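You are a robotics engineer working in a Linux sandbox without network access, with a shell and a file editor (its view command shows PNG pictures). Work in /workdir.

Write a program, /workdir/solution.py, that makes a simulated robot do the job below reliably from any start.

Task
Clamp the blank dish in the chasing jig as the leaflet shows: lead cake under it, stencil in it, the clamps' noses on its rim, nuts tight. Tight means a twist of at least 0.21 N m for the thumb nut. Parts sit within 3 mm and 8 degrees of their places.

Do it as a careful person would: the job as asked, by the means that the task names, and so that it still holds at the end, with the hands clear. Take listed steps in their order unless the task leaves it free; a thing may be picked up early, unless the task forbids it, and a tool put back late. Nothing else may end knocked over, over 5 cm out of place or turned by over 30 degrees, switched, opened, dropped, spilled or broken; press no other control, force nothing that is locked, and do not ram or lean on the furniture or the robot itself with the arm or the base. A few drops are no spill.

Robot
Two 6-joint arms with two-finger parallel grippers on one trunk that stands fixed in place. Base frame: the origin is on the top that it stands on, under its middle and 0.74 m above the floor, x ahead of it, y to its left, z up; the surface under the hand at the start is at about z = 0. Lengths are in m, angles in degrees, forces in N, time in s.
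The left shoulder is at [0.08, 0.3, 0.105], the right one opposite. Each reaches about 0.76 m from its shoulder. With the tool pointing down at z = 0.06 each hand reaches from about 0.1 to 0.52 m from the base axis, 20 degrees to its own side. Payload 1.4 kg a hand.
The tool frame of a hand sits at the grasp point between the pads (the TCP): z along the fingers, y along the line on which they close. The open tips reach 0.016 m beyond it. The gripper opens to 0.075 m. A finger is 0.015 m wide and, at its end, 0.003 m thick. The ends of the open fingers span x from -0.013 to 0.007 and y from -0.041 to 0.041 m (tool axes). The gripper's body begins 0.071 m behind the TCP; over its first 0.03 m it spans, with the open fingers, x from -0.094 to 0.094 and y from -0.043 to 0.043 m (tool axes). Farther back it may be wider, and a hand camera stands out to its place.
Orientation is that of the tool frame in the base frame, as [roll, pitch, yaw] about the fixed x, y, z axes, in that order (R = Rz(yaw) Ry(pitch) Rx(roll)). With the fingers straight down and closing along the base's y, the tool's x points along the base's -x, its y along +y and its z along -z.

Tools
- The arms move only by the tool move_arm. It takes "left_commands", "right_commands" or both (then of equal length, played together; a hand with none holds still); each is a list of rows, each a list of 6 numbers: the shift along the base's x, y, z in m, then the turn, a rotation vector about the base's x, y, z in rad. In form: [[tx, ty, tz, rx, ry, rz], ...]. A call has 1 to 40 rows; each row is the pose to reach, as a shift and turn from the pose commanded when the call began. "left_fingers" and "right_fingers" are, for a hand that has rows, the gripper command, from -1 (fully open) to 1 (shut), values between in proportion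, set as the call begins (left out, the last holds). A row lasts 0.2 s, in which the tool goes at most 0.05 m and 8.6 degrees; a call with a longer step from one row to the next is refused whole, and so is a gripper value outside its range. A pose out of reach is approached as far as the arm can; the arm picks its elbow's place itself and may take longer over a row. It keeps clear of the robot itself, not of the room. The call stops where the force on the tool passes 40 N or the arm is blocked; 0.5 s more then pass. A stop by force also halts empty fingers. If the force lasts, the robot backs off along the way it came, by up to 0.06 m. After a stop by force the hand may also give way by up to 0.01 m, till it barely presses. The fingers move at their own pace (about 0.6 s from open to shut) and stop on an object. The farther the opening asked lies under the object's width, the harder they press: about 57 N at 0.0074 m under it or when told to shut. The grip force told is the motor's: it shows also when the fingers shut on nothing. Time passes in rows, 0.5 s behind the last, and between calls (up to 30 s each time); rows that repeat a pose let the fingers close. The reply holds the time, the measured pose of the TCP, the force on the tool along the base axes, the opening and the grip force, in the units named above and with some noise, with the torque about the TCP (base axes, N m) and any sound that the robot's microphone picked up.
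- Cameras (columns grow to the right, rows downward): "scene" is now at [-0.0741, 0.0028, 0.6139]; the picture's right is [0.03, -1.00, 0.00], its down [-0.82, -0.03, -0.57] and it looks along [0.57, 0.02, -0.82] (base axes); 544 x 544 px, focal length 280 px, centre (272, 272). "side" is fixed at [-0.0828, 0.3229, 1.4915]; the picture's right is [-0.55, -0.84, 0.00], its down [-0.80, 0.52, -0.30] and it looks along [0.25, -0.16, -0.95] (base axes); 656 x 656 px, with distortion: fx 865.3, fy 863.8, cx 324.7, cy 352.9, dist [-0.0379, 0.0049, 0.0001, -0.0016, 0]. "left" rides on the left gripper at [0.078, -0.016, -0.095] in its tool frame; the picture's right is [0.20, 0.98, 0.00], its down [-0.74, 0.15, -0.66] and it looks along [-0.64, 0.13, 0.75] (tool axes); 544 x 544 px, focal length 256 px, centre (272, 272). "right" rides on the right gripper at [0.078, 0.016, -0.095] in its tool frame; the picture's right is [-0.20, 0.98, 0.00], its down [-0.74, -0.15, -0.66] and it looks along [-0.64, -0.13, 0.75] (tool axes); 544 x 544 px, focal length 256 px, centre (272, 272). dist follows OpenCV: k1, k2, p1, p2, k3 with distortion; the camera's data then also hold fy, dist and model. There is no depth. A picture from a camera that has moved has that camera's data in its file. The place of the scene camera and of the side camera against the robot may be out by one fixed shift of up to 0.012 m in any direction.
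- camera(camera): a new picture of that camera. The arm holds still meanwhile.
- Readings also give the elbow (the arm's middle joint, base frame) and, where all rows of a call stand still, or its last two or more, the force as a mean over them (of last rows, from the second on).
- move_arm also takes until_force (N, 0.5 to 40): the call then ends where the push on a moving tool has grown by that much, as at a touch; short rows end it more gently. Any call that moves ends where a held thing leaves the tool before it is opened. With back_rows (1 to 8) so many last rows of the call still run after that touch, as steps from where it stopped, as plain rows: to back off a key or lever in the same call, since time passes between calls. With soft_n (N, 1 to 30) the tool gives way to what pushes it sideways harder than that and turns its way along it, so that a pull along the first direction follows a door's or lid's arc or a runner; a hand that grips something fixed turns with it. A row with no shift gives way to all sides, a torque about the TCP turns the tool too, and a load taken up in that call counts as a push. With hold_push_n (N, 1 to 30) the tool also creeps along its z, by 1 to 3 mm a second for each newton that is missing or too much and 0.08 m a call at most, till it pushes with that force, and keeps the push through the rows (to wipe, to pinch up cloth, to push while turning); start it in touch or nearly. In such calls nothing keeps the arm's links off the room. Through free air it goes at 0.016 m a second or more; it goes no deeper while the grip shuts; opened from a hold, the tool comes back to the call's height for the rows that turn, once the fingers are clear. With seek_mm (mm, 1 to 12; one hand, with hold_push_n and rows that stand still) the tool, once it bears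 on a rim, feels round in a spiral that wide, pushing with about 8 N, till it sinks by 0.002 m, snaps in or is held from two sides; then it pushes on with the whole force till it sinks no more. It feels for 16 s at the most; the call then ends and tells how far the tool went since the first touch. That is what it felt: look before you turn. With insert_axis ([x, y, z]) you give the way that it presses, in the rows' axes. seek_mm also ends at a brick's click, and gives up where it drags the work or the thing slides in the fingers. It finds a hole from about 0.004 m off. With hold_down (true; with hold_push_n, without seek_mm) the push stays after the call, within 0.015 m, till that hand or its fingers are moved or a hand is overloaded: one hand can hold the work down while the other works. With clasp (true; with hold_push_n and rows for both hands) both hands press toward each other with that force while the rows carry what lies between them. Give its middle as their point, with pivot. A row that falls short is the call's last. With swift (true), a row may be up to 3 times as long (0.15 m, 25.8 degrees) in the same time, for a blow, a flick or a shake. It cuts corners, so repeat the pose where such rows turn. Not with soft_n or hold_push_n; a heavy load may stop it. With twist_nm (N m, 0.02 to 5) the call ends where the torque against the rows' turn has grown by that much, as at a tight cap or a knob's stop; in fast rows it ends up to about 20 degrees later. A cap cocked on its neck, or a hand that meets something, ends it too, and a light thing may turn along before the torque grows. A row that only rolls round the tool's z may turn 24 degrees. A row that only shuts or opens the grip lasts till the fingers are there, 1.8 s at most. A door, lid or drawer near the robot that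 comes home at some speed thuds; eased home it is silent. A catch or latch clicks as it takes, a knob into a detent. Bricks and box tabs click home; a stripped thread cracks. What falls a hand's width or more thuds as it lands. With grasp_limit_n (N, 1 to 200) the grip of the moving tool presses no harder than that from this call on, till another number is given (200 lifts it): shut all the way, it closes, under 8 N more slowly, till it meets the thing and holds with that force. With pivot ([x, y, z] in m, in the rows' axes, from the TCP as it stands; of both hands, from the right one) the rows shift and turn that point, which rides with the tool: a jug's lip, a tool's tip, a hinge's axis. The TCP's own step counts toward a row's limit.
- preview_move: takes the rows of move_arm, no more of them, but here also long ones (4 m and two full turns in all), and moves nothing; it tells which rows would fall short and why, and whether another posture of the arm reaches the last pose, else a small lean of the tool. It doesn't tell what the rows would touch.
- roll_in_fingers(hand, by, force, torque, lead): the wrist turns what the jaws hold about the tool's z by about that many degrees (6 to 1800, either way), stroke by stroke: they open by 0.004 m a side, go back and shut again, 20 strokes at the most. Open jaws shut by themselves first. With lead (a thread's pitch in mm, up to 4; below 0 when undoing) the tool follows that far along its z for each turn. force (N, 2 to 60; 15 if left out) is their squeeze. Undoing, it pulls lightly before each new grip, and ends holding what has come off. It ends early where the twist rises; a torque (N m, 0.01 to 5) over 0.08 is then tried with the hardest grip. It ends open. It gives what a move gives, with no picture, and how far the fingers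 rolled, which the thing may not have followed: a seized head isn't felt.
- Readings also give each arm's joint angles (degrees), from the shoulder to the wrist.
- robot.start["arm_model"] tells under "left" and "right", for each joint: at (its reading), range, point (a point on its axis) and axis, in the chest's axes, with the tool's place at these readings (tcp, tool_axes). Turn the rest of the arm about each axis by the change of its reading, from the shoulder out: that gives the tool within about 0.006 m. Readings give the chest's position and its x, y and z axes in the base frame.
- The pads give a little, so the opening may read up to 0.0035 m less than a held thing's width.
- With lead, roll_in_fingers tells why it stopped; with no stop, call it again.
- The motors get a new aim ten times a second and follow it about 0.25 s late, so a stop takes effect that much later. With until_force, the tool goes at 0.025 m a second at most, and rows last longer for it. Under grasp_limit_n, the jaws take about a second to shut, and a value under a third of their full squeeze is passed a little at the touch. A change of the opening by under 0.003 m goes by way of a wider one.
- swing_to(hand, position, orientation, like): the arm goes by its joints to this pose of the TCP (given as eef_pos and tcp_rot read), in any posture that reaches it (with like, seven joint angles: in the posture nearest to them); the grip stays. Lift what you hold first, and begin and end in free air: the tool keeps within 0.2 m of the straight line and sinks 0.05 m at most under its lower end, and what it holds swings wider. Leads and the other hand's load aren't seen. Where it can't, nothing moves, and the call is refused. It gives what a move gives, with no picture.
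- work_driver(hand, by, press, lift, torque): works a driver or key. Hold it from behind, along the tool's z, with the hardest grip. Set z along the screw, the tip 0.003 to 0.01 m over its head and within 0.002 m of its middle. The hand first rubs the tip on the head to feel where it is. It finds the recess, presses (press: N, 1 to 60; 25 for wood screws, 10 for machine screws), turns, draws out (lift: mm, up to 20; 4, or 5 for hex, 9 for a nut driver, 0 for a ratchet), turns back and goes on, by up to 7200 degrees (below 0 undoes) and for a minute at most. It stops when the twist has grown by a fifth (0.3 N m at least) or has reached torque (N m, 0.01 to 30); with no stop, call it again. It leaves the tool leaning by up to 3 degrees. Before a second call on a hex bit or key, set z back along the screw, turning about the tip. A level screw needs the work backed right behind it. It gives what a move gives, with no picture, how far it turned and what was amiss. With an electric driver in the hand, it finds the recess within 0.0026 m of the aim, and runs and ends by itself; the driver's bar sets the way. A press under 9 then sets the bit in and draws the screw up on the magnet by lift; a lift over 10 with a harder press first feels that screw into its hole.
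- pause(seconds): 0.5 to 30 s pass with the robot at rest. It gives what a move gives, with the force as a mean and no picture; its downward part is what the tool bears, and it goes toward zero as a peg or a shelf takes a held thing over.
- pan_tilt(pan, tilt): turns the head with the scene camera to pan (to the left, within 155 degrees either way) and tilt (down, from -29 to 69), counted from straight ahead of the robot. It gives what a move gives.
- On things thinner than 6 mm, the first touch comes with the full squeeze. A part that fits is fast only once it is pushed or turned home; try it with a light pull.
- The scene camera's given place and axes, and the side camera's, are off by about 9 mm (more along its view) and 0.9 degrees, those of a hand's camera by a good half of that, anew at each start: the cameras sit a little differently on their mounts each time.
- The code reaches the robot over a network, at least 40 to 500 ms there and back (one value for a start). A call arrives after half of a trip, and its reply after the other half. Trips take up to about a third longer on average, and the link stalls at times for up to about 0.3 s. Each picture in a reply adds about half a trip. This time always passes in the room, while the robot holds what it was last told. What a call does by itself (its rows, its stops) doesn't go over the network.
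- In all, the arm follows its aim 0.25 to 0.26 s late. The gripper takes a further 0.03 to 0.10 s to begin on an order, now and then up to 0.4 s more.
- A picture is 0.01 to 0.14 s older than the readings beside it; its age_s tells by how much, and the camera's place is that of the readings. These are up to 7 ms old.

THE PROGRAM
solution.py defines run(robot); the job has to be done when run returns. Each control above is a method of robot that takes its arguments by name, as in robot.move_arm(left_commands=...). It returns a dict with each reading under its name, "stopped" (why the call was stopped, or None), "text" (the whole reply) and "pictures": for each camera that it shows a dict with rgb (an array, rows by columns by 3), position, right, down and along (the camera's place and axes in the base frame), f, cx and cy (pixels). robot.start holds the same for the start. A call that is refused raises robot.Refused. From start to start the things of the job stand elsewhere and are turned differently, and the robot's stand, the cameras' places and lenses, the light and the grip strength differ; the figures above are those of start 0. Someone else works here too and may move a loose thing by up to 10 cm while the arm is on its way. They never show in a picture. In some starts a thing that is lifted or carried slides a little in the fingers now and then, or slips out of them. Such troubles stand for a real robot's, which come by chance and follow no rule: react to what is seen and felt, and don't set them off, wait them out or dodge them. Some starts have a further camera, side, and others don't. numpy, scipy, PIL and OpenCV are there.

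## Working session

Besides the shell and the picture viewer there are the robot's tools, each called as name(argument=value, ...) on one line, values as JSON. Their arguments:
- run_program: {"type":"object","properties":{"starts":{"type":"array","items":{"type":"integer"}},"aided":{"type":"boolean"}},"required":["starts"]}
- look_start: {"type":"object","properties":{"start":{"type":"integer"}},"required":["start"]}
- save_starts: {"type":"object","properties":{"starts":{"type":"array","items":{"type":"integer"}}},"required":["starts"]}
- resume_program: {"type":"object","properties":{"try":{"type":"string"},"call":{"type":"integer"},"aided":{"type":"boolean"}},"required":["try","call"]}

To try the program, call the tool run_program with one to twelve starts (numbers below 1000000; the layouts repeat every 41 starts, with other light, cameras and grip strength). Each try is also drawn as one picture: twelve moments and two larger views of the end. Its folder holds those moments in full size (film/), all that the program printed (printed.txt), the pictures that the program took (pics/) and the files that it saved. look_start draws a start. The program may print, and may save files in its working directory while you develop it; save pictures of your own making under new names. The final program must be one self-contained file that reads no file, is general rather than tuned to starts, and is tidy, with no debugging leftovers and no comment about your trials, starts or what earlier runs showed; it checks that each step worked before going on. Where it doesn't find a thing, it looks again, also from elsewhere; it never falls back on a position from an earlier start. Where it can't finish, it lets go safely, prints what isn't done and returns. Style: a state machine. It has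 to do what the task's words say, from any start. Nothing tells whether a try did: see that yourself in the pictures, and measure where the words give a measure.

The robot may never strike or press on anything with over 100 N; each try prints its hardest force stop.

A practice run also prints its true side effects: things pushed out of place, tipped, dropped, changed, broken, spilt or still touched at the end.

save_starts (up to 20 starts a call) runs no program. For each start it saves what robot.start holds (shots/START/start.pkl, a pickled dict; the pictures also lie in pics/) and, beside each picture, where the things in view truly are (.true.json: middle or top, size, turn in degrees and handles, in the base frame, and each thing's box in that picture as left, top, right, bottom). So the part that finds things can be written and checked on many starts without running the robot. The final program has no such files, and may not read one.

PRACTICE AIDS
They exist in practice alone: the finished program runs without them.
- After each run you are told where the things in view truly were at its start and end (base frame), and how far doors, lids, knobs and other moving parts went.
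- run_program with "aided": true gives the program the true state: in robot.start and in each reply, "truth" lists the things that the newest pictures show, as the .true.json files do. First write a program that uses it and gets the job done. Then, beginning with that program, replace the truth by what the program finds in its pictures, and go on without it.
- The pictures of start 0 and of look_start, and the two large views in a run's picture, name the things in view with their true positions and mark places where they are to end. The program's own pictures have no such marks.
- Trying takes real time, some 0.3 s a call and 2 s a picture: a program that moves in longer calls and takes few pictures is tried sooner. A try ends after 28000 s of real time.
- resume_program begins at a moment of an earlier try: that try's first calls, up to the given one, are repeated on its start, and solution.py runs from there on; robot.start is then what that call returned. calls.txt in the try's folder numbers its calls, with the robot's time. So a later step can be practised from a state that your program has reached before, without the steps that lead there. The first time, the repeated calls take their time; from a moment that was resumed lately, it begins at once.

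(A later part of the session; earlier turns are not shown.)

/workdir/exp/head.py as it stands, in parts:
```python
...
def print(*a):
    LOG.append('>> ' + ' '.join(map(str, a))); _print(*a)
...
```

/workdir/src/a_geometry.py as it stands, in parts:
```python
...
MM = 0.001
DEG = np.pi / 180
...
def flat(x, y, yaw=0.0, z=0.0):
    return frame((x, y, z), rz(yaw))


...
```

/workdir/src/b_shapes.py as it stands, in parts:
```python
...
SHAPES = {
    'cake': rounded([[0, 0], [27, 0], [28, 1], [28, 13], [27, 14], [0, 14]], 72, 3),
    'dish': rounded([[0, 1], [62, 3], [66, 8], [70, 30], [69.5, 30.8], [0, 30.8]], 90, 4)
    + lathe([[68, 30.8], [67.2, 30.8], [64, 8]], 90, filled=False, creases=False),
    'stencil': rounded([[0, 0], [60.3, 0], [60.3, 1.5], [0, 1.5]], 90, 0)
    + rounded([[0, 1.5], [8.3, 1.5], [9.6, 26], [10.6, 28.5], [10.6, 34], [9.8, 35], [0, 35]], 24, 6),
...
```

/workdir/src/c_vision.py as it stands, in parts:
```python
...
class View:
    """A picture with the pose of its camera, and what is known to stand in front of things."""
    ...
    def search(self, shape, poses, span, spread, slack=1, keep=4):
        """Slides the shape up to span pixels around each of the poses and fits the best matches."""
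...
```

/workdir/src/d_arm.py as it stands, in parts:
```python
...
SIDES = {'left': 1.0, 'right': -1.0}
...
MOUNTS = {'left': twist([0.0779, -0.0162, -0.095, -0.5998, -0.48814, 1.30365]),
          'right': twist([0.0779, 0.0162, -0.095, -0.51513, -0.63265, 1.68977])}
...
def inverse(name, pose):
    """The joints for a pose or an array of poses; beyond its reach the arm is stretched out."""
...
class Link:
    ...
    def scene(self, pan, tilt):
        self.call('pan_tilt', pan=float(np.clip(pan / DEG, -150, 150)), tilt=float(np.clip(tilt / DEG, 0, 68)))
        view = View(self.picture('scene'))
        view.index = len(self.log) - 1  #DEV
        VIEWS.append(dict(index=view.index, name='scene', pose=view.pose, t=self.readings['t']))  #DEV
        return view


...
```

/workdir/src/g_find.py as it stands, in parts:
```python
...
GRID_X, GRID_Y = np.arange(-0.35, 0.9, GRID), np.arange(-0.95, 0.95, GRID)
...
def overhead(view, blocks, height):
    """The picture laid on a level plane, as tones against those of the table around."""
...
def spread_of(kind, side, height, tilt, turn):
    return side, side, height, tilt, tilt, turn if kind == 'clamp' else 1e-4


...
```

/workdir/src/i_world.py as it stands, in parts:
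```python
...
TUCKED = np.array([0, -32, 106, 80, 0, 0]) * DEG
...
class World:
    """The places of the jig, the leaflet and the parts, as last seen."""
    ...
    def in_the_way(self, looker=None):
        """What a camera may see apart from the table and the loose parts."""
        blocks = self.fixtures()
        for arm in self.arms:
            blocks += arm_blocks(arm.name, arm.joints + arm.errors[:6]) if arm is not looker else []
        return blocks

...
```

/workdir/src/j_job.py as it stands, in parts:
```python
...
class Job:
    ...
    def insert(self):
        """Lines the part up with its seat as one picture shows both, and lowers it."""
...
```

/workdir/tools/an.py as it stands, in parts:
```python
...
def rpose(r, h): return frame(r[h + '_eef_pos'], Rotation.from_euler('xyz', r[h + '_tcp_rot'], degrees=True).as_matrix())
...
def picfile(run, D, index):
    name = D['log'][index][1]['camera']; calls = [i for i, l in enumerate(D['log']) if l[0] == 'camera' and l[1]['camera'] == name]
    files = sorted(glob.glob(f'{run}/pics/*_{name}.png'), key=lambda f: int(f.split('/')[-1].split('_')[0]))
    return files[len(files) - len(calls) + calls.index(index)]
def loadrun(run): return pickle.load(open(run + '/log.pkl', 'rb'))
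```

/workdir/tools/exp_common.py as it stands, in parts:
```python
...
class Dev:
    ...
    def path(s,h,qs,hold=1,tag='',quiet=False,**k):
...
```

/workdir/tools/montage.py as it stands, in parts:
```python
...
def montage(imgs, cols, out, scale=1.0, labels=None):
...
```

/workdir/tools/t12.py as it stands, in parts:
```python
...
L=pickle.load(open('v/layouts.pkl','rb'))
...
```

run_program(starts=[1,2,3,4,5,6,7,8,9,10,11,12], aided=true)

```text
start 1: the program ran to its end; ended at 100 s after 39 calls; force stops 0; side effects: none; picture: runs/016_start1/film.png
truly, at the start (base frame, m): lead cake middle [0.361, 0.411, 0.007], turned -130.0 degrees; blank dish middle [0.52, 0.483, 0.016], turned 76.0 degrees; scale stencil middle [0.694, 0.172, 0.018], turned -16.0 degrees; strap clamp middle [0.314, -0.081, 0.006], turned -94.0 degrees; strap clamp middle [0.014, -0.168, 0.006], turned 142.0 degrees; strap clamp middle [0.198, 0.027, 0.006], turned -146.0 degrees; thumb nut middle [0.219, -0.127, 0.008], turned 13.0 degrees; thumb nut middle [0.402, 0.008, 0.008], turned 87.0 degrees; thumb nut middle [0.134, -0.023, 0.008], turned 51.0 degrees; jig leaflet middle [0.506, -0.112, 0.133], turned -131.0 degrees
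truly, at the end (base frame, m): lead cake middle [0.361, 0.411, 0.007], turned -130.0 degrees; blank dish middle [0.52, 0.483, 0.016], turned 76.0 degrees; scale stencil middle [0.694, 0.172, 0.018], turned -16.0 degrees; strap clamp middle [0.314, -0.081, 0.006], turned -94.0 degrees; strap clamp middle [0.014, -0.168, 0.006], turned 142.0 degrees; strap clamp middle [0.198, 0.027, 0.006], turned -146.0 degrees; thumb nut middle [0.219, -0.127, 0.008], turned 13.0 degrees; thumb nut middle [0.402, 0.008, 0.008], turned 87.0 degrees; thumb nut middle [0.134, -0.023, 0.008], turned 51.0 degrees

start 2: the program ran to its end; ended at 103 s after 32 calls; force stops 0; side effects: none; picture: runs/016_start2/film.png
truly, at the start (base frame, m): lead cake middle [0.385, -0.011, 0.007], turned -161.0 degrees; blank dish middle [0.204, -0.071, 0.016], turned -102.0 degrees; scale stencil middle [0.372, 0.148, 0.018], turned -83.0 degrees; strap clamp middle [0.192, -0.39, 0.006], turned -143.0 degrees; strap clamp middle [0.214, -0.494, 0.006], turned 158.0 degrees; strap clamp middle [0.336, -0.597, 0.006], turned -48.0 degrees; thumb nut middle [0.064, -0.484, 0.008], turned 169.0 degrees; thumb nut middle [0.437, -0.695, 0.008], turned 86.0 degrees; thumb nut middle [0.102, -0.625, 0.008], turned -2.0 degrees
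truly, at the end (base frame, m): lead cake middle [0.385, -0.011, 0.007], turned -161.0 degrees; blank dish middle [0.204, -0.071, 0.016], turned -102.0 degrees; scale stencil middle [0.372, 0.148, 0.018], turned -83.0 degrees; strap clamp middle [0.192, -0.39, 0.006], turned -143.0 degrees; strap clamp middle [0.214, -0.494, 0.006], turned 158.0 degrees; strap clamp middle [0.336, -0.597, 0.006], turned -48.0 degrees; thumb nut middle [0.064, -0.484, 0.008], turned 169.0 degrees; thumb nut middle [0.437, -0.695, 0.008], turned 86.0 degrees; thumb nut middle [0.102, -0.625, 0.008], turned -2.0 degrees

start 3: the program ran to its end; ended at 40 s after 18 calls; force stops 0; side effects: none; picture: runs/016_start3/film.png
truly, at the start (base frame, m): lead cake middle [0.363, 0.231, 0.007], turned -157.0 degrees; blank dish middle [0.177, 0.169, 0.016], turned 179.0 degrees; scale stencil middle [0.223, 0.335, 0.018], turned 2.0 degrees; strap clamp middle [0.408, -0.199, 0.006], turned 155.0 degrees; strap clamp middle [0.12, -0.209, 0.006], turned -163.0 degrees; strap clamp middle [0.263, -0.124, 0.006], turned 116.0 degrees; thumb nut middle [0.517, -0.443, 0.008], turned 67.0 degrees; thumb nut middle [0.475, -0.357, 0.008], turned -158.0 degrees; thumb nut middle [0.378, -0.334, 0.008], turned -63.0 degrees; jig leaflet middle [0.616, 0.118, 0.133], turned -74.0 degrees
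truly, at the end (base frame, m): lead cake middle [0.363, 0.231, 0.007], turned -157.0 degrees; blank dish middle [0.177, 0.169, 0.016], turned 179.0 degrees; scale stencil middle [0.223, 0.335, 0.018], turned 2.0 degrees; strap clamp middle [0.408, -0.199, 0.006], turned 155.0 degrees; strap clamp middle [0.12, -0.209, 0.006], turned -163.0 degrees; strap clamp middle [0.263, -0.124, 0.006], turned 116.0 degrees; thumb nut middle [0.517, -0.443, 0.008], turned 67.0 degrees; thumb nut middle [0.475, -0.357, 0.008], turned -158.0 degrees; thumb nut middle [0.378, -0.334, 0.008], turned -63.0 degrees
trouble the jig or the leaflet is not to be seen

start 4: the program ran to its end; ended at 90 s after 30 calls; force stops 0; side effects: none; picture: runs/016_start4/film.png
truly, at the start (base frame, m): lead cake middle [0.177, 0.463, 0.007], turned 116.0 degrees; blank dish middle [0.344, 0.363, 0.016], turned -162.0 degrees; scale stencil middle [0.487, 0.588, 0.018], turned -128.0 degrees; strap clamp middle [0.289, -0.193, 0.006], turned 37.0 degrees; strap clamp middle [0.301, -0.293, 0.006], turned -129.0 degrees; strap clamp middle [0.234, -0.315, 0.006], turned -81.0 degrees; thumb nut middle [0.278, -0.095, 0.008], turned 73.0 degrees; thumb nut middle [0.336, -0.084, 0.008], turned -121.0 degrees; thumb nut middle [0.438, -0.119, 0.008], turned -89.0 degrees; jig leaflet middle [0.591, 0.211, 0.133], turned -99.0 degrees
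truly, at the end (base frame, m): lead cake middle [0.177, 0.463, 0.007], turned 116.0 degrees; blank dish middle [0.344, 0.363, 0.016], turned -162.0 degrees; scale stencil middle [0.487, 0.588, 0.018], turned -128.0 degrees; strap clamp middle [0.289, -0.193, 0.006], turned 37.0 degrees; strap clamp middle [0.301, -0.293, 0.006], turned -129.0 degrees; strap clamp middle [0.234, -0.315, 0.006], turned -81.0 degrees; thumb nut middle [0.278, -0.095, 0.008], turned 73.0 degrees; thumb nut middle [0.336, -0.084, 0.008], turned -121.0 degrees; thumb nut middle [0.438, -0.119, 0.008], turned -89.0 degrees

start 5: the program ran to its end; ended at 88 s after 31 calls; force stops 0; side effects: none; picture: runs/016_start5/film.png
truly, at the start (base frame, m): lead cake middle [0.617, 0.564, 0.007], turned 31.0 degrees; blank dish middle [0.38, 0.464, 0.016], turned -91.0 degrees; scale stencil middle [0.699, 0.452, 0.018], turned 143.0 degrees; strap clamp middle [0.189, 0.121, 0.006], turned -33.0 degrees; strap clamp middle [0.027, 0.135, 0.006], turned -7.0 degrees; strap clamp middle [0.268, 0.094, 0.006], turned -180.0 degrees; thumb nut middle [0.177, -0.035, 0.008], turned -170.0 degrees; thumb nut middle [0.205, 0.043, 0.008], turned 90.0 degrees; thumb nut middle [0.137, 0.195, 0.008], turned -34.0 degrees; jig leaflet middle [0.627, 0.09, 0.133], turned -133.0 degrees
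truly, at the end (base frame, m): lead cake middle [0.617, 0.564, 0.007], turned 31.0 degrees; blank dish middle [0.38, 0.464, 0.016], turned -91.0 degrees; scale stencil middle [0.699, 0.452, 0.018], turned 143.0 degrees; strap clamp middle [0.189, 0.121, 0.006], turned -33.0 degrees; strap clamp middle [0.027, 0.135, 0.006], turned -7.0 degrees; strap clamp middle [0.268, 0.094, 0.006], turned -180.0 degrees; thumb nut middle [0.177, -0.035, 0.008], turned -170.0 degrees; thumb nut middle [0.205, 0.043, 0.008], turned 90.0 degrees; thumb nut middle [0.137, 0.195, 0.008], turned -34.0 degrees

start 6: the program ran to its end; ended at 99 s after 39 calls; force stops 0; side effects: none; picture: runs/016_start6/film.png
truly, at the start (base frame, m): lead cake middle [0.641, 0.454, 0.007], turned 24.0 degrees; blank dish middle [0.301, 0.418, 0.016], turned 4.0 degrees; scale stencil middle [0.561, 0.343, 0.018], turned 60.0 degrees; strap clamp middle [0.068, -0.092, 0.006], turned -170.0 degrees; strap clamp middle [0.229, 0.003, 0.006], turned -169.0 degrees; strap clamp middle [0.145, 0.033, 0.006], turned 139.0 degrees; thumb nut middle [0.411, -0.01, 0.008], turned 98.0 degrees; thumb nut middle [0.186, -0.111, 0.008], turned -136.0 degrees; thumb nut middle [0.275, -0.039, 0.008], turned -71.0 degrees; jig leaflet middle [0.541, -0.099, 0.133], turned -131.0 degrees
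truly, at the end (base frame, m): lead cake middle [0.641, 0.454, 0.007], turned 24.0 degrees; blank dish middle [0.301, 0.418, 0.016], turned 4.0 degrees; scale stencil middle [0.561, 0.343, 0.018], turned 60.0 degrees; strap clamp middle [0.068, -0.092, 0.006], turned -170.0 degrees; strap clamp middle [0.229, 0.003, 0.006], turned -169.0 degrees; strap clamp middle [0.145, 0.033, 0.006], turned 139.0 degrees; thumb nut middle [0.411, -0.01, 0.008], turned 98.0 degrees; thumb nut middle [0.186, -0.111, 0.008], turned -136.0 degrees; thumb nut middle [0.275, -0.039, 0.008], turned -71.0 degrees

start 7: the program ran to its end; ended at 68 s after 24 calls; force stops 0; side effects: none; picture: runs/016_start7/film.png
truly, at the start (base frame, m): lead cake middle [0.435, 0.574, 0.007], turned -108.0 degrees; blank dish middle [0.177, 0.487, 0.016], turned -29.0 degrees; scale stencil middle [0.283, 0.806, 0.018], turned -72.0 degrees; strap clamp middle [0.301, -0.027, 0.006], turned 127.0 degrees; strap clamp middle [0.39, -0.106, 0.006], turned 56.0 degrees; strap clamp middle [0.398, 0.153, 0.006], turned 63.0 degrees; thumb nut middle [0.137, 0.059, 0.008], turned 11.0 degrees; thumb nut middle [0.166, 0.279, 0.008], turned 176.0 degrees; thumb nut middle [0.18, 0.208, 0.008], turned -179.0 degrees; jig leaflet middle [0.615, 0.291, 0.133], turned -102.0 degrees
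truly, at the end (base frame, m): lead cake middle [0.435, 0.574, 0.007], turned -108.0 degrees; blank dish middle [0.177, 0.487, 0.016], turned -29.0 degrees; scale stencil middle [0.283, 0.806, 0.018], turned -72.0 degrees; strap clamp middle [0.301, -0.027, 0.006], turned 127.0 degrees; strap clamp middle [0.39, -0.106, 0.006], turned 56.0 degrees; strap clamp middle [0.398, 0.153, 0.006], turned 63.0 degrees; thumb nut middle [0.137, 0.059, 0.008], turned 11.0 degrees; thumb nut middle [0.166, 0.279, 0.008], turned 176.0 degrees; thumb nut middle [0.18, 0.208, 0.008], turned -179.0 degrees; jig leaflet middle [0.615, 0.291, 0.133], turned -102.0 degrees
trouble the right arm stopped: out of reach

start 8: the program ran to its end; ended at 103 s after 31 calls; force stops 0; side effects: none; picture: runs/016_start8/film.png
truly, at the start (base frame, m): lead cake middle [0.312, 0.344, 0.007], turned 160.0 degrees; blank dish middle [0.184, 0.134, 0.016], turned -37.0 degrees; scale stencil middle [0.382, 0.204, 0.018], turned -137.0 degrees; strap clamp middle [0.323, -0.441, 0.006], turned -1.0 degrees; strap clamp middle [0.241, -0.251, 0.006], turned 28.0 degrees; strap clamp middle [0.352, -0.376, 0.006], turned 67.0 degrees; thumb nut middle [0.388, -0.257, 0.008], turned 32.0 degrees; thumb nut middle [0.467, -0.197, 0.008], turned -110.0 degrees; thumb nut middle [0.408, -0.448, 0.008], turned 5.0 degrees; jig leaflet middle [0.629, -0.065, 0.133], turned -83.0 degrees
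truly, at the end (base frame, m): lead cake middle [0.312, 0.344, 0.007], turned 160.0 degrees; blank dish middle [0.184, 0.134, 0.016], turned -37.0 degrees; scale stencil middle [0.382, 0.204, 0.018], turned -137.0 degrees; strap clamp middle [0.323, -0.441, 0.006], turned -1.0 degrees; strap clamp middle [0.241, -0.251, 0.006], turned 28.0 degrees; strap clamp middle [0.352, -0.376, 0.006], turned 67.0 degrees; thumb nut middle [0.388, -0.257, 0.008], turned 32.0 degrees; thumb nut middle [0.467, -0.197, 0.008], turned -110.0 degrees; thumb nut middle [0.408, -0.448, 0.008], turned 5.0 degrees

start 9: the program ran to its end; ended at 100 s after 30 calls; force stops 0; side effects: none; picture: runs/016_start9/film.png
truly, at the start (base frame, m): lead cake middle [0.178, 0.209, 0.007], turned -63.0 degrees; blank dish middle [0.308, 0.198, 0.016], turned 88.0 degrees; scale stencil middle [0.514, 0.371, 0.018], turned 11.0 degrees; strap clamp middle [0.444, -0.29, 0.006], turned -123.0 degrees; strap clamp middle [0.302, -0.246, 0.006], turned -140.0 degrees; thumb nut middle [0.215, -0.163, 0.008], turned 93.0 degrees; thumb nut middle [0.229, -0.34, 0.008], turned 112.0 degrees; thumb nut middle [0.136, -0.125, 0.008], turned -51.0 degrees; jig leaflet middle [0.628, -0.157, 0.133], turned -91.0 degrees
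truly, at the end (base frame, m): lead cake middle [0.178, 0.209, 0.007], turned -63.0 degrees; blank dish middle [0.308, 0.198, 0.016], turned 88.0 degrees; scale stencil middle [0.514, 0.371, 0.018], turned 11.0 degrees; strap clamp middle [0.444, -0.29, 0.006], turned -123.0 degrees; strap clamp middle [0.203, -0.451, 0.006], turned -77.0 degrees; strap clamp middle [0.302, -0.246, 0.006], turned -140.0 degrees; thumb nut middle [0.215, -0.163, 0.008], turned 93.0 degrees; thumb nut middle [0.229, -0.34, 0.008], turned 112.0 degrees; thumb nut middle [0.136, -0.125, 0.008], turned -51.0 degrees

start 10: the program ran to its end; ended at 105 s after 40 calls; force stops 0; side effects: none; picture: runs/016_start10/film.png
truly, at the start (base frame, m): lead cake middle [0.115, 0.694, 0.007], turned -100.0 degrees; blank dish middle [-0.021, 0.489, 0.016], turned -102.0 degrees; scale stencil middle [0.338, 0.598, 0.018], turned -170.0 degrees; strap clamp middle [0.32, 0.049, 0.006], turned 2.0 degrees; strap clamp middle [0.07, -0.096, 0.006], turned -89.0 degrees; strap clamp middle [0.174, 0.183, 0.006], turned -32.0 degrees; thumb nut middle [0.193, -0.033, 0.008], turned -120.0 degrees; thumb nut middle [0.271, 0.162, 0.008], turned -3.0 degrees; thumb nut middle [0.385, 0.231, 0.008], turned -6.0 degrees; jig leaflet middle [0.551, 0.351, 0.133], turned -90.0 degrees
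truly, at the end (base frame, m): lead cake middle [0.115, 0.694, 0.007], turned -100.0 degrees; blank dish middle [-0.021, 0.489, 0.016], turned -102.0 degrees; scale stencil middle [0.338, 0.598, 0.018], turned -170.0 degrees; strap clamp middle [0.32, 0.049, 0.006], turned 2.0 degrees; strap clamp middle [0.07, -0.096, 0.006], turned -89.0 degrees; strap clamp middle [0.174, 0.183, 0.006], turned -32.0 degrees; thumb nut middle [0.193, -0.033, 0.008], turned -120.0 degrees; thumb nut middle [0.271, 0.162, 0.008], turned -3.0 degrees; thumb nut middle [0.385, 0.231, 0.008], turned -6.0 degrees; green star die middle [0.155, -0.82, 0.025], turned -88.0 degrees

start 11: the program ran to its end; ended at 102 s after 32 calls; force stops 0; side effects: none; picture: runs/016_start11/film.png
truly, at the start (base frame, m): lead cake middle [0.187, 0.193, 0.007], turned 100.0 degrees; blank dish middle [0.191, 0.041, 0.016], turned 34.0 degrees; scale stencil middle [0.488, 0.235, 0.018], turned -154.0 degrees; strap clamp middle [0.184, -0.562, 0.006], turned -75.0 degrees; strap clamp middle [0.399, -0.395, 0.006], turned -78.0 degrees; strap clamp middle [0.411, -0.466, 0.006], turned -179.0 degrees; thumb nut middle [0.126, -0.223, 0.008], turned -75.0 degrees; thumb nut middle [0.151, -0.398, 0.008], turned -163.0 degrees; thumb nut middle [0.349, -0.415, 0.008], turned 113.0 degrees; jig leaflet middle [0.65, -0.123, 0.133], turned -93.0 degrees
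truly, at the end (base frame, m): lead cake middle [0.187, 0.193, 0.007], turned 100.0 degrees; blank dish middle [0.191, 0.041, 0.016], turned 34.0 degrees; scale stencil middle [0.488, 0.235, 0.018], turned -154.0 degrees; strap clamp middle [0.184, -0.562, 0.006], turned -75.0 degrees; strap clamp middle [0.399, -0.395, 0.006], turned -78.0 degrees; strap clamp middle [0.411, -0.466, 0.006], turned -179.0 degrees; thumb nut middle [0.126, -0.223, 0.008], turned -75.0 degrees; thumb nut middle [0.151, -0.398, 0.008], turned -163.0 degrees; thumb nut middle [0.349, -0.415, 0.008], turned 113.0 degrees

start 12: the program ran to its end; ended at 38 s after 18 calls; force stops 0; side effects: none; picture: runs/016_start12/film.png
truly, at the start (base frame, m): lead cake middle [0.084, 0.494, 0.007], turned 171.0 degrees; blank dish middle [0.339, 0.575, 0.016], turned -2.0 degrees; scale stencil middle [0.183, 0.73, 0.018], turned -88.0 degrees; strap clamp middle [0.218, 0.162, 0.006], turned 102.0 degrees; strap clamp middle [0.448, 0.129, 0.006], turned -92.0 degrees; strap clamp middle [0.295, 0.025, 0.006], turned -47.0 degrees; thumb nut middle [0.314, -0.067, 0.008], turned -8.0 degrees; thumb nut middle [0.341, 0.151, 0.008], turned 11.0 degrees; thumb nut middle [0.15, 0.114, 0.008], turned 159.0 degrees; jig leaflet middle [0.573, 0.45, 0.133], turned -83.0 degrees
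truly, at the end (base frame, m): lead cake middle [0.084, 0.494, 0.007], turned 171.0 degrees; blank dish middle [0.339, 0.575, 0.016], turned -2.0 degrees; scale stencil middle [0.183, 0.73, 0.018], turned -88.0 degrees; strap clamp middle [0.218, 0.162, 0.006], turned 102.0 degrees; strap clamp middle [0.448, 0.129, 0.006], turned -92.0 degrees; strap clamp middle [0.295, 0.025, 0.006], turned -47.0 degrees; thumb nut middle [0.314, -0.067, 0.008], turned -8.0 degrees; thumb nut middle [0.341, 0.151, 0.008], turned 11.0 degrees; thumb nut middle [0.15, 0.114, 0.008], turned 159.0 degrees
trouble the jig or the leaflet is not to be seen
```

```bash
cd /workdir; for s in 1 2 3 4 5 6 7 8 9 10 11 12; do echo "== $s: $(grep ' view ' runs/016_start$s/notes.txt | awk '{printf "%s ", $(NF-1)}')"; grep -E 'fixtures \[|>>' runs/016_start$s/notes.txt | sed -E 's/([0-9]\.[0-9]{2})[0-9]+/\1/g' | cut -c1-150; done; cat tools/montage.py; python3 - <<'E'
import pickle
D=pickle.load(open('runs/016_start7/log.pkl','rb')); print([l for l in D['log'][-1][2]['text'].split('\n') if 'reach' in l], [l for l in D['log'][-2][2]['text'].split('\n') if 'reach' in l or 'joint an' in l])
E
```

```text
== 1: 0.7 0.71 0.73 0.74 0.66 0.75 0.75 0.74 
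6 t13 fixtures [-146.7 -104.1   -2.4] [ 0.1 -0.  -3. ] 0.23 [ 139.3 -235.9   -2.4] [-0.   0.   5.3] 0.52
10 t20 fixtures [0. 0. 0.] [0. 0. 0.] 0.0 [ 434.8 -129.3   -0.1] [  0.1  -0.1 -28.8] 0.40
14 t28 fixtures [332.3 129.9  -1.2] [ -0.3   0.6 -45. ] 0.86 [ 513.1 -122.9   -3.5] [  0.    0.3 -40.5] 1.0
== 2: 0.68 0.64 0.62 0.69 0.65 0.76 0.66 0.67 
6 t12 fixtures [ 346.1 -265.7   -8.3] [0.1 0.8 1. ] 0.82 [ 606.9 -242.4  -11.2] [-0.5  0.1  3.6] 0.98
== 3: 
6 t14 fixtures [0. 0. 0.] [0. 0. 0.] 0.0 [211.4 -91.5   1.9] [-0.1  0.2  0. ] 0.67
10 t21 fixtures [0. 0. 0.] [0. 0. 0.] 0.0 [186.  101.   -0.2] [ 0.  -0.  16.3] 0.65
14 t30 fixtures [0. 0. 0.] [0. 0. 0.] 0.0 [318.3 128.6  -0.1] [ 0.1  0.  13.7] 0.52
18 t40 fixtures [0. 0. 0.] [0. 0. 0.] 0.0 [ 362.8 -128.7   -4.4] [ 0.1 -0.2  1.1] 0.64
>> trouble the jig or the leaflet is not to be seen
== 4: 0.73 0.75 0.72 0.72 0.61 0.66 0.66 0.73 
6 t13 fixtures [335.8 136.5   8. ] [ 0.3 -0.7  0.3] 0.77 [596.  221.3  13.1] [ 1.   0.1 -8. ] 0.99
== 5: 0.7 0.76 0.8 0.8 0.63 0.75 0.71 0.71 
6 t12 fixtures [407.9 216.1  -4.3] [ -0.1  -0.  -44.4] 0.84 [640.2  98.4  -2.8] [  0.4   0.3 -42.5] 1.0
== 6: 0.8 0.78 0.7 0.84 0.7 0.72 0.71 0.75 
6 t13 fixtures [0. 0. 0.] [0. 0. 0.] 0.0 [200.1   5.6  -1.6] [  0.1   0.  -26. ] 0.49
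10 t19 fixtures [0. 0. 0.] [0. 0. 0.] 0.0 [299.5 112.8   0.4] [ -0.    0.1 -23.4] 0.45
14 t28 fixtures [315.8 127.3   4.7] [  0.    0.1 -45.8] 0.84 [ 529.3 -113.9    3.6] [  0.2   0.5 -41.2] 1.0
== 7: 0.71 0.67 0.75 0.8 0.71 0.71 0.7 
6 t14 fixtures [340.3 323.6  11.2] [-0.1 -1.   0.2] 0.78 [622.5 285.9  20.9] [  0.5   0.  -11.2] 1.0
>> trouble the right arm stopped: out of reach
== 8: 0.67 0.73 0.71 0.83 0.68 0.73 0.78 0.67 
6 t15 fixtures [326.1 -72.9   7. ] [ 0.1 -0.3 -0.3] 0.72 [624.1 -71.2   9.7] [-0.3  0.1  5.6] 1.0
== 9: 0.64 0.71 0.64 0.73 0.7 0.69 0.75 0.64 
6 t14 fixtures [327.  -55.2   1. ] [0.3 0.  0.7] 0.69 [ 626.  -139.6   -0.8] [ 0.1  0.1 -1.4] 1.0
== 10: 0.74 0.72 0.66 0.64 0.66 0.73 0.64 0.62 
6 t13 fixtures [0. 0. 0.] [0. 0. 0.] 0.0 [314.4 -83.3   2.5] [-0.   0.1  0.1] 0.60
10 t20 fixtures [0. 0. 0.] [0. 0. 0.] 0.0 [376.1 -72.7  -0.2] [-0.1 -0.  -0.9] 0.66
14 t27 fixtures [231.5 338.5   8. ] [-0.  -0.6  0.6] 0.77 [549.9 363.8  14.8] [0.4 0.2 1.2] 1.0
== 11: 0.75 0.72 0.69 0.79 0.63 0.61 0.72 0.75 
6 t14 fixtures [ 311.6 -156.5   15.5] [ 0.4 -0.2  0.2] 0.78 [ 627. -108.   20.] [ 0.3  0.2 -3.4] 1.0
== 12: 
6 t14 fixtures [0. 0. 0.] [0. 0. 0.] 0.0 [245.8   8.3  -1.5] [-0.1 -0.  -0.7] 0.60
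10 t20 fixtures [0. 0. 0.] [0. 0. 0.] 0.0 [215.1  41.4   6. ] [ 0.2  0.5 -0.4] 0.62
14 t28 fixtures [0. 0. 0.] [0. 0. 0.] 0.0 [260.9 -30.1  -6. ] [ 0.  -0.1  0.1] 0.53
18 t37 fixtures [0. 0. 0.] [0. 0. 0.] 0.0 [245.  -23.1  -1.4] [ 0.   0.1 -0.6] 0.56
>> trouble the jig or the leaflet is not to be seen
import sys, cv2, numpy as np
def montage(imgs, cols, out, scale=1.0, labels=None):
    h=max(i.shape[0] for i in imgs); w=max(i.shape[1] for i in imgs)
    rows=(len(imgs)+cols-1)//cols
    M=np.zeros((rows*h,cols*w,3),np.uint8)
    for k,i in enumerate(imgs):
        i=i.copy()
        if labels: cv2.putText(i,str(labels[k]),(4,16),0,0.55,(0,0,255),2)
        M[(k//cols)*h:(k//cols)*h+i.shape[0],(k%cols)*w:(k%cols)*w+i.shape[1]]=i
    if scale!=1: M=cv2.resize(M,None,fx=scale,fy=scale,interpolation=cv2.INTER_AREA if scale<1 else cv2.INTER_CUBIC)
    cv2.imwrite(out,M)
if __name__=='__main__':
    out=sys.argv[1]; cols=int(sys.argv[2]); sc=float(sys.argv[3])
    fs=sys.argv[4:]
    montage([cv2.imread(f) for f in fs],cols,out,sc,[f.split('/')[-1][:-4] for f in fs])
[] ['left_joint angles: [-75.3, -32.5, 0.0, 106.1, 80.2, 90.3, -0.1]', 'right_joint angles: [78.0, 44.0, 0.0, 48.9, 58.9, 116.9, 27.2]', 'right hand out of reach, approached as far as the arm can: row 9 (row 9: the arm would meet the other arm; short by 0.005 m and 4.0 degrees)']
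```

```bash
cd /workdir && ls runs/016_start3/pics | head -20; python3 - <<'E'
import sys,glob,cv2; sys.path.insert(0,'tools')
from montage import montage
ims=[];L=[]
for s in (3,12,1,10,6,7):
    f=sorted(glob.glob(f'runs/016_start{s}/pics/*scene.png')); f=[x for x in f if not x.split('/')[-1].startswith('000')]
    ims.append(cv2.imread(f[0])); L.append(s)
montage(ims,3,'v/m.png',0.9,L)
E
```

```text
000_left.json
000_left.png
000_right.json
000_right.png
000_scene.json
000_scene.png
000_side.json
000_side.png
008_scene.json
008_scene.png
013_scene.json
013_scene.png
018_scene.json
018_scene.png
023_scene.json
023_scene.png
```

View /workdir/v/m.png

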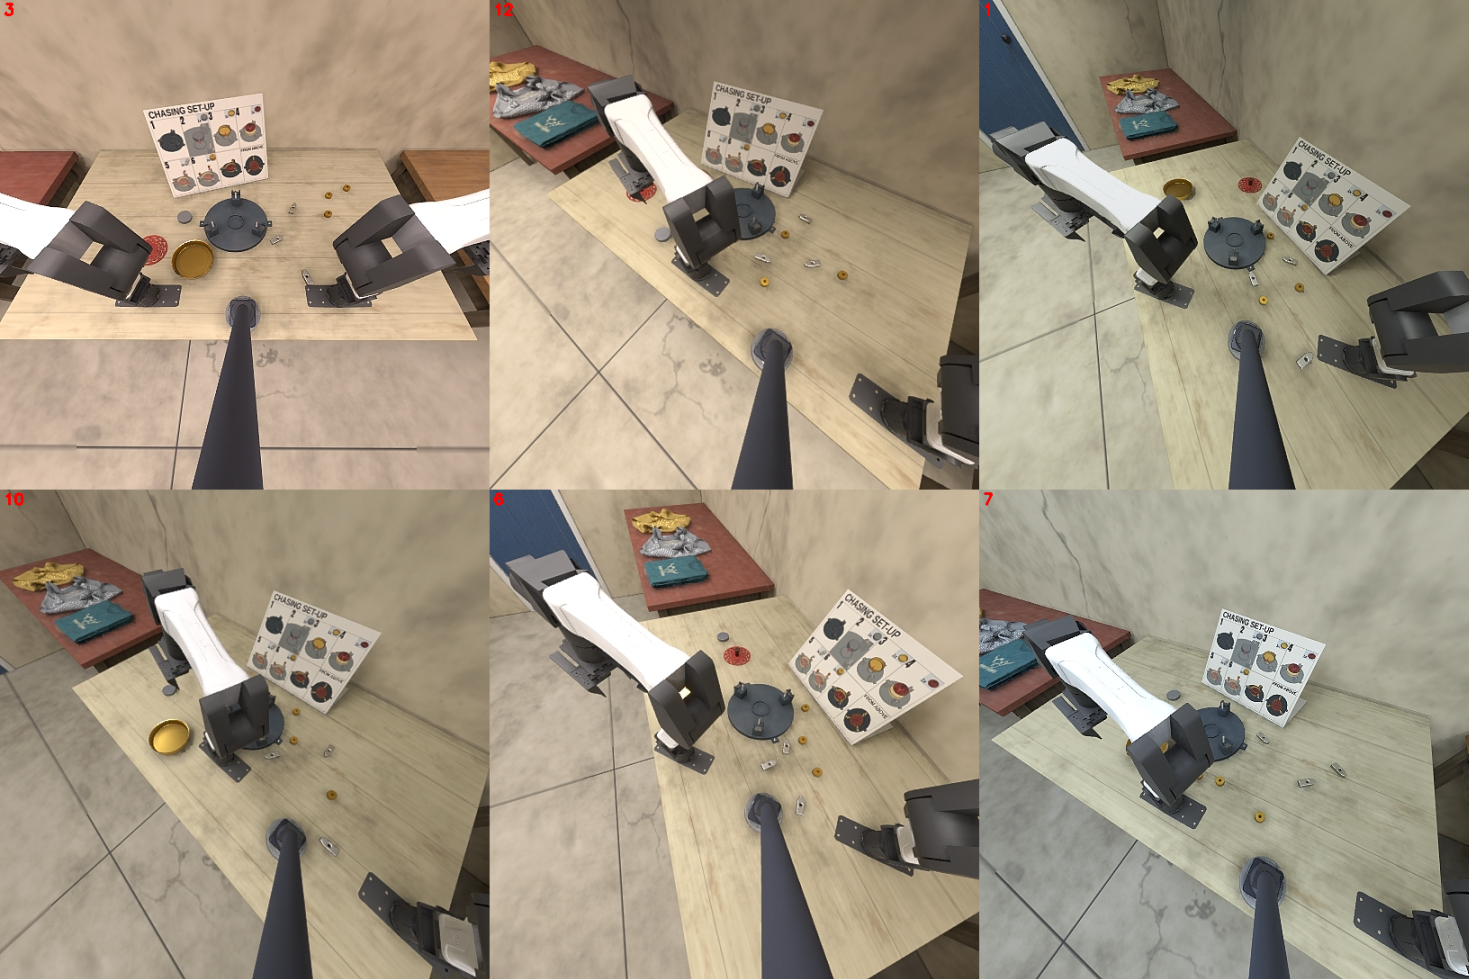

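```bash
cd /workdir && cat >> tools/an.py <<'E'

NAMES={'lead cake':'cake','blank dish':'dish','scale stencil':'stencil','strap clamp':'clamp','thumb nut':'nut'}
class FakeArm(Arm):
    def __init__(s,name,r=None):
        s.name=name; s.errors=np.zeros(9); s.mount=MOUNTS[name]; s.barred=[]; s.q=np.r_[70*DEG*SIDES[name],TUCKED[1:]] if r is None else inverse(name, rpose(r,name))
    joints=property(lambda s:s.q)
def readings_at(D, index):
    return next(l[2] for l in D['log'][index::-1] if 'left_eef_pos' in l[2])
def world_at(D, index, st=None):
    st = st or [s for s in D['states'] if s['n']<=index][-1]
    arms=[FakeArm(n, readings_at(D,index)) for n in SIDES]
    for a in arms: a.errors = st['arms'][a.name]['errors']
    w=World(arms); w.jig, w.leaflet = st['jig'], st['leaflet']
    return w, st
def sceneview(run, D, index, error=np.eye(4)):
    pic = dict(D['log'][index][3]['scene']); pic['rgb'] = cv2.imread(picfile(run, D, index))[..., ::-1].copy()
    v = View(pic); v.pose = error @ v.pose; v.index = index
    return v
def true_parts(D, index=None):
    out=[]
    for l in (D['log'] if index is None else D['log'][index:index+1]):
        for t in l[2].get('truth', []):
            if t['name'] in NAMES and not any(k==NAMES[t['name']] and np.linalg.norm(p[:2,3]-t['centre'][:2])<0.01 for k,p in out):
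                out.append((NAMES[t['name']], flat(*t['centre'][:2], (t['yaw']+180)*DEG)))
    return out
E
cat > /tmp/a.py <<'E'
import sys, time, collections; sys.path.insert(0,'tools')
from an import *
L=pickle.load(open('v/layouts.pkl','rb'))
T=collections.defaultdict(list)
for s in range(1,13):
    run=f'runs/016_start{s}'; D=loadrun(run); parts=true_parts(D)+[('jig',L[s]['J'])]
    row={}
    for v in D['views']:
        if v['name']!='scene': continue
        w,st=world_at(D,v['index']); view=sceneview(run,D,v['index'],st['scene_error'])
        w.jig=w.leaflet=None
        t=overhead(view,w.in_the_way(),10*MM)
        for k,p in parts:
            r={'jig':0.09,'cake':0.014,'dish':0.04,'stencil':0.04,'clamp':0.004,'nut':0.005}[k]
            if k in('cake','clamp','nut','dish','stencil'):
                f=view.search(SHAPES[k],[p],8,spread_of(k,15*MM,1*MM,0.5*DEG,5*DEG))
                if f.quality<0.6: continue
                p=f.pose
            if k=='clamp': p=p@flat(-0.014,0); 
            if k=='nut': r=0.011
            m=(np.hypot(GRID_X[:,None]-p[0,3],GRID_Y-p[1,3])<r)
            if t.known[m].mean()<0.5: continue
            m&=t.known
            row.setdefault(k,[]).append([np.median(x[m]) for x in t[:3]])
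    print(s, *[f'{k} {np.median(row[k],0)}' for k in ('jig','cake','dish','stencil','nut') if k in row])
    for k in row: T[k]+=row[k]
for k in T: print(k,len(T[k]),*np.percentile(T[k],[0,10,50,90,100],axis=0).T)
E
export OMP_NUM_THREADS=1 OPENBLAS_NUM_THREADS=1; python3 /tmp/a.py
```

```text
1 jig [ 0.3  -0.14 -0.53] cake [ 0.25 -0.06 -0.05] dish [-0.71  0.2  -0.81] stencil [-0.36  0.72 -0.74] nut [-0.73  0.19 -0.47]
2 jig [ 0.33 -0.15 -0.45] cake [ 0.24 -0.06 -0.  ] dish [-0.72  0.18 -0.49] stencil [-0.28  0.63 -0.51] nut [-0.76  0.19 -0.58]
3 jig [ 0.3  -0.15 -0.68] cake [ 0.18 -0.05 -0.25] dish [-0.79  0.2  -0.68] stencil [-0.32  0.65 -0.61] nut [-0.76  0.21 -0.61]
4 jig [ 0.31 -0.15 -0.63] stencil [-0.38  0.74 -0.68] nut [-0.75  0.2  -0.55]
5 jig [ 0.31 -0.14 -0.6 ] cake [ 0.25 -0.06 -0.26] stencil [-0.32  0.68 -0.68] nut [-0.66  0.16 -0.29]
6 jig [ 0.3  -0.14 -0.6 ] cake [ 0.24 -0.06 -0.3 ] dish [ 0.11 -0.09  0.39] stencil [-0.31  0.67 -0.64] nut [-0.78  0.2  -0.45]
7 nut [-0.67  0.17 -0.28]
8 jig [ 0.28 -0.15 -0.65] cake [ 0.21 -0.06 -0.21] dish [-0.81  0.19 -0.58] stencil [-0.33  0.66 -0.61] nut [-0.77  0.2  -0.58]
9 jig [ 0.33 -0.15 -0.64] cake [ 0.23 -0.06 -0.23] dish [-0.85  0.21 -0.67] stencil [-0.33  0.71 -0.68] nut [-0.76  0.2  -0.55]
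10 jig [ 0.32 -0.16 -0.71] cake [ 0.23 -0.06 -0.27] dish [-0.61  0.13 -0.15] nut [-0.74  0.2  -0.52]
11 jig [ 0.32 -0.15 -0.6 ] cake [ 0.24 -0.07 -0.12] stencil [-0.35  0.74 -0.67] nut [-0.72  0.18 -0.47]
12 jig [ 0.3  -0.13 -0.62] cake [ 0.22 -0.06 -0.08] nut [-0.73  0.19 -0.5 ]
dish 16 [-0.85 -0.85 -0.71 -0.57  0.11] [-0.09  0.12  0.19  0.21  0.22] [-0.86 -0.8  -0.58  0.06  0.39]
stencil 27 [-0.38 -0.36 -0.33 -0.28 -0.23] [0.51 0.62 0.69 0.74 0.74] [-0.77 -0.74 -0.67 -0.51 -0.49]
clamp 67 [-0.01  0.04  0.07  0.14  0.16] [-0.04 -0.03 -0.01  0.    0.01] [-0.27 -0.25 -0.16  0.14  0.45]
nut 89 [-0.92 -0.84 -0.74 -0.66 -0.51] [0.1  0.16 0.2  0.21 0.23] [-0.81 -0.61 -0.51 -0.27  0.17]
jig 34 [0.24 0.24 0.31 0.33 0.34] [-0.16 -0.16 -0.15 -0.14 -0.13] [-0.71 -0.67 -0.62 -0.51 -0.39]
cake 25 [0.18 0.2  0.23 0.25 0.25] [-0.07 -0.07 -0.06 -0.05 -0.05] [-0.31 -0.3  -0.23 -0.02  0.02]
```

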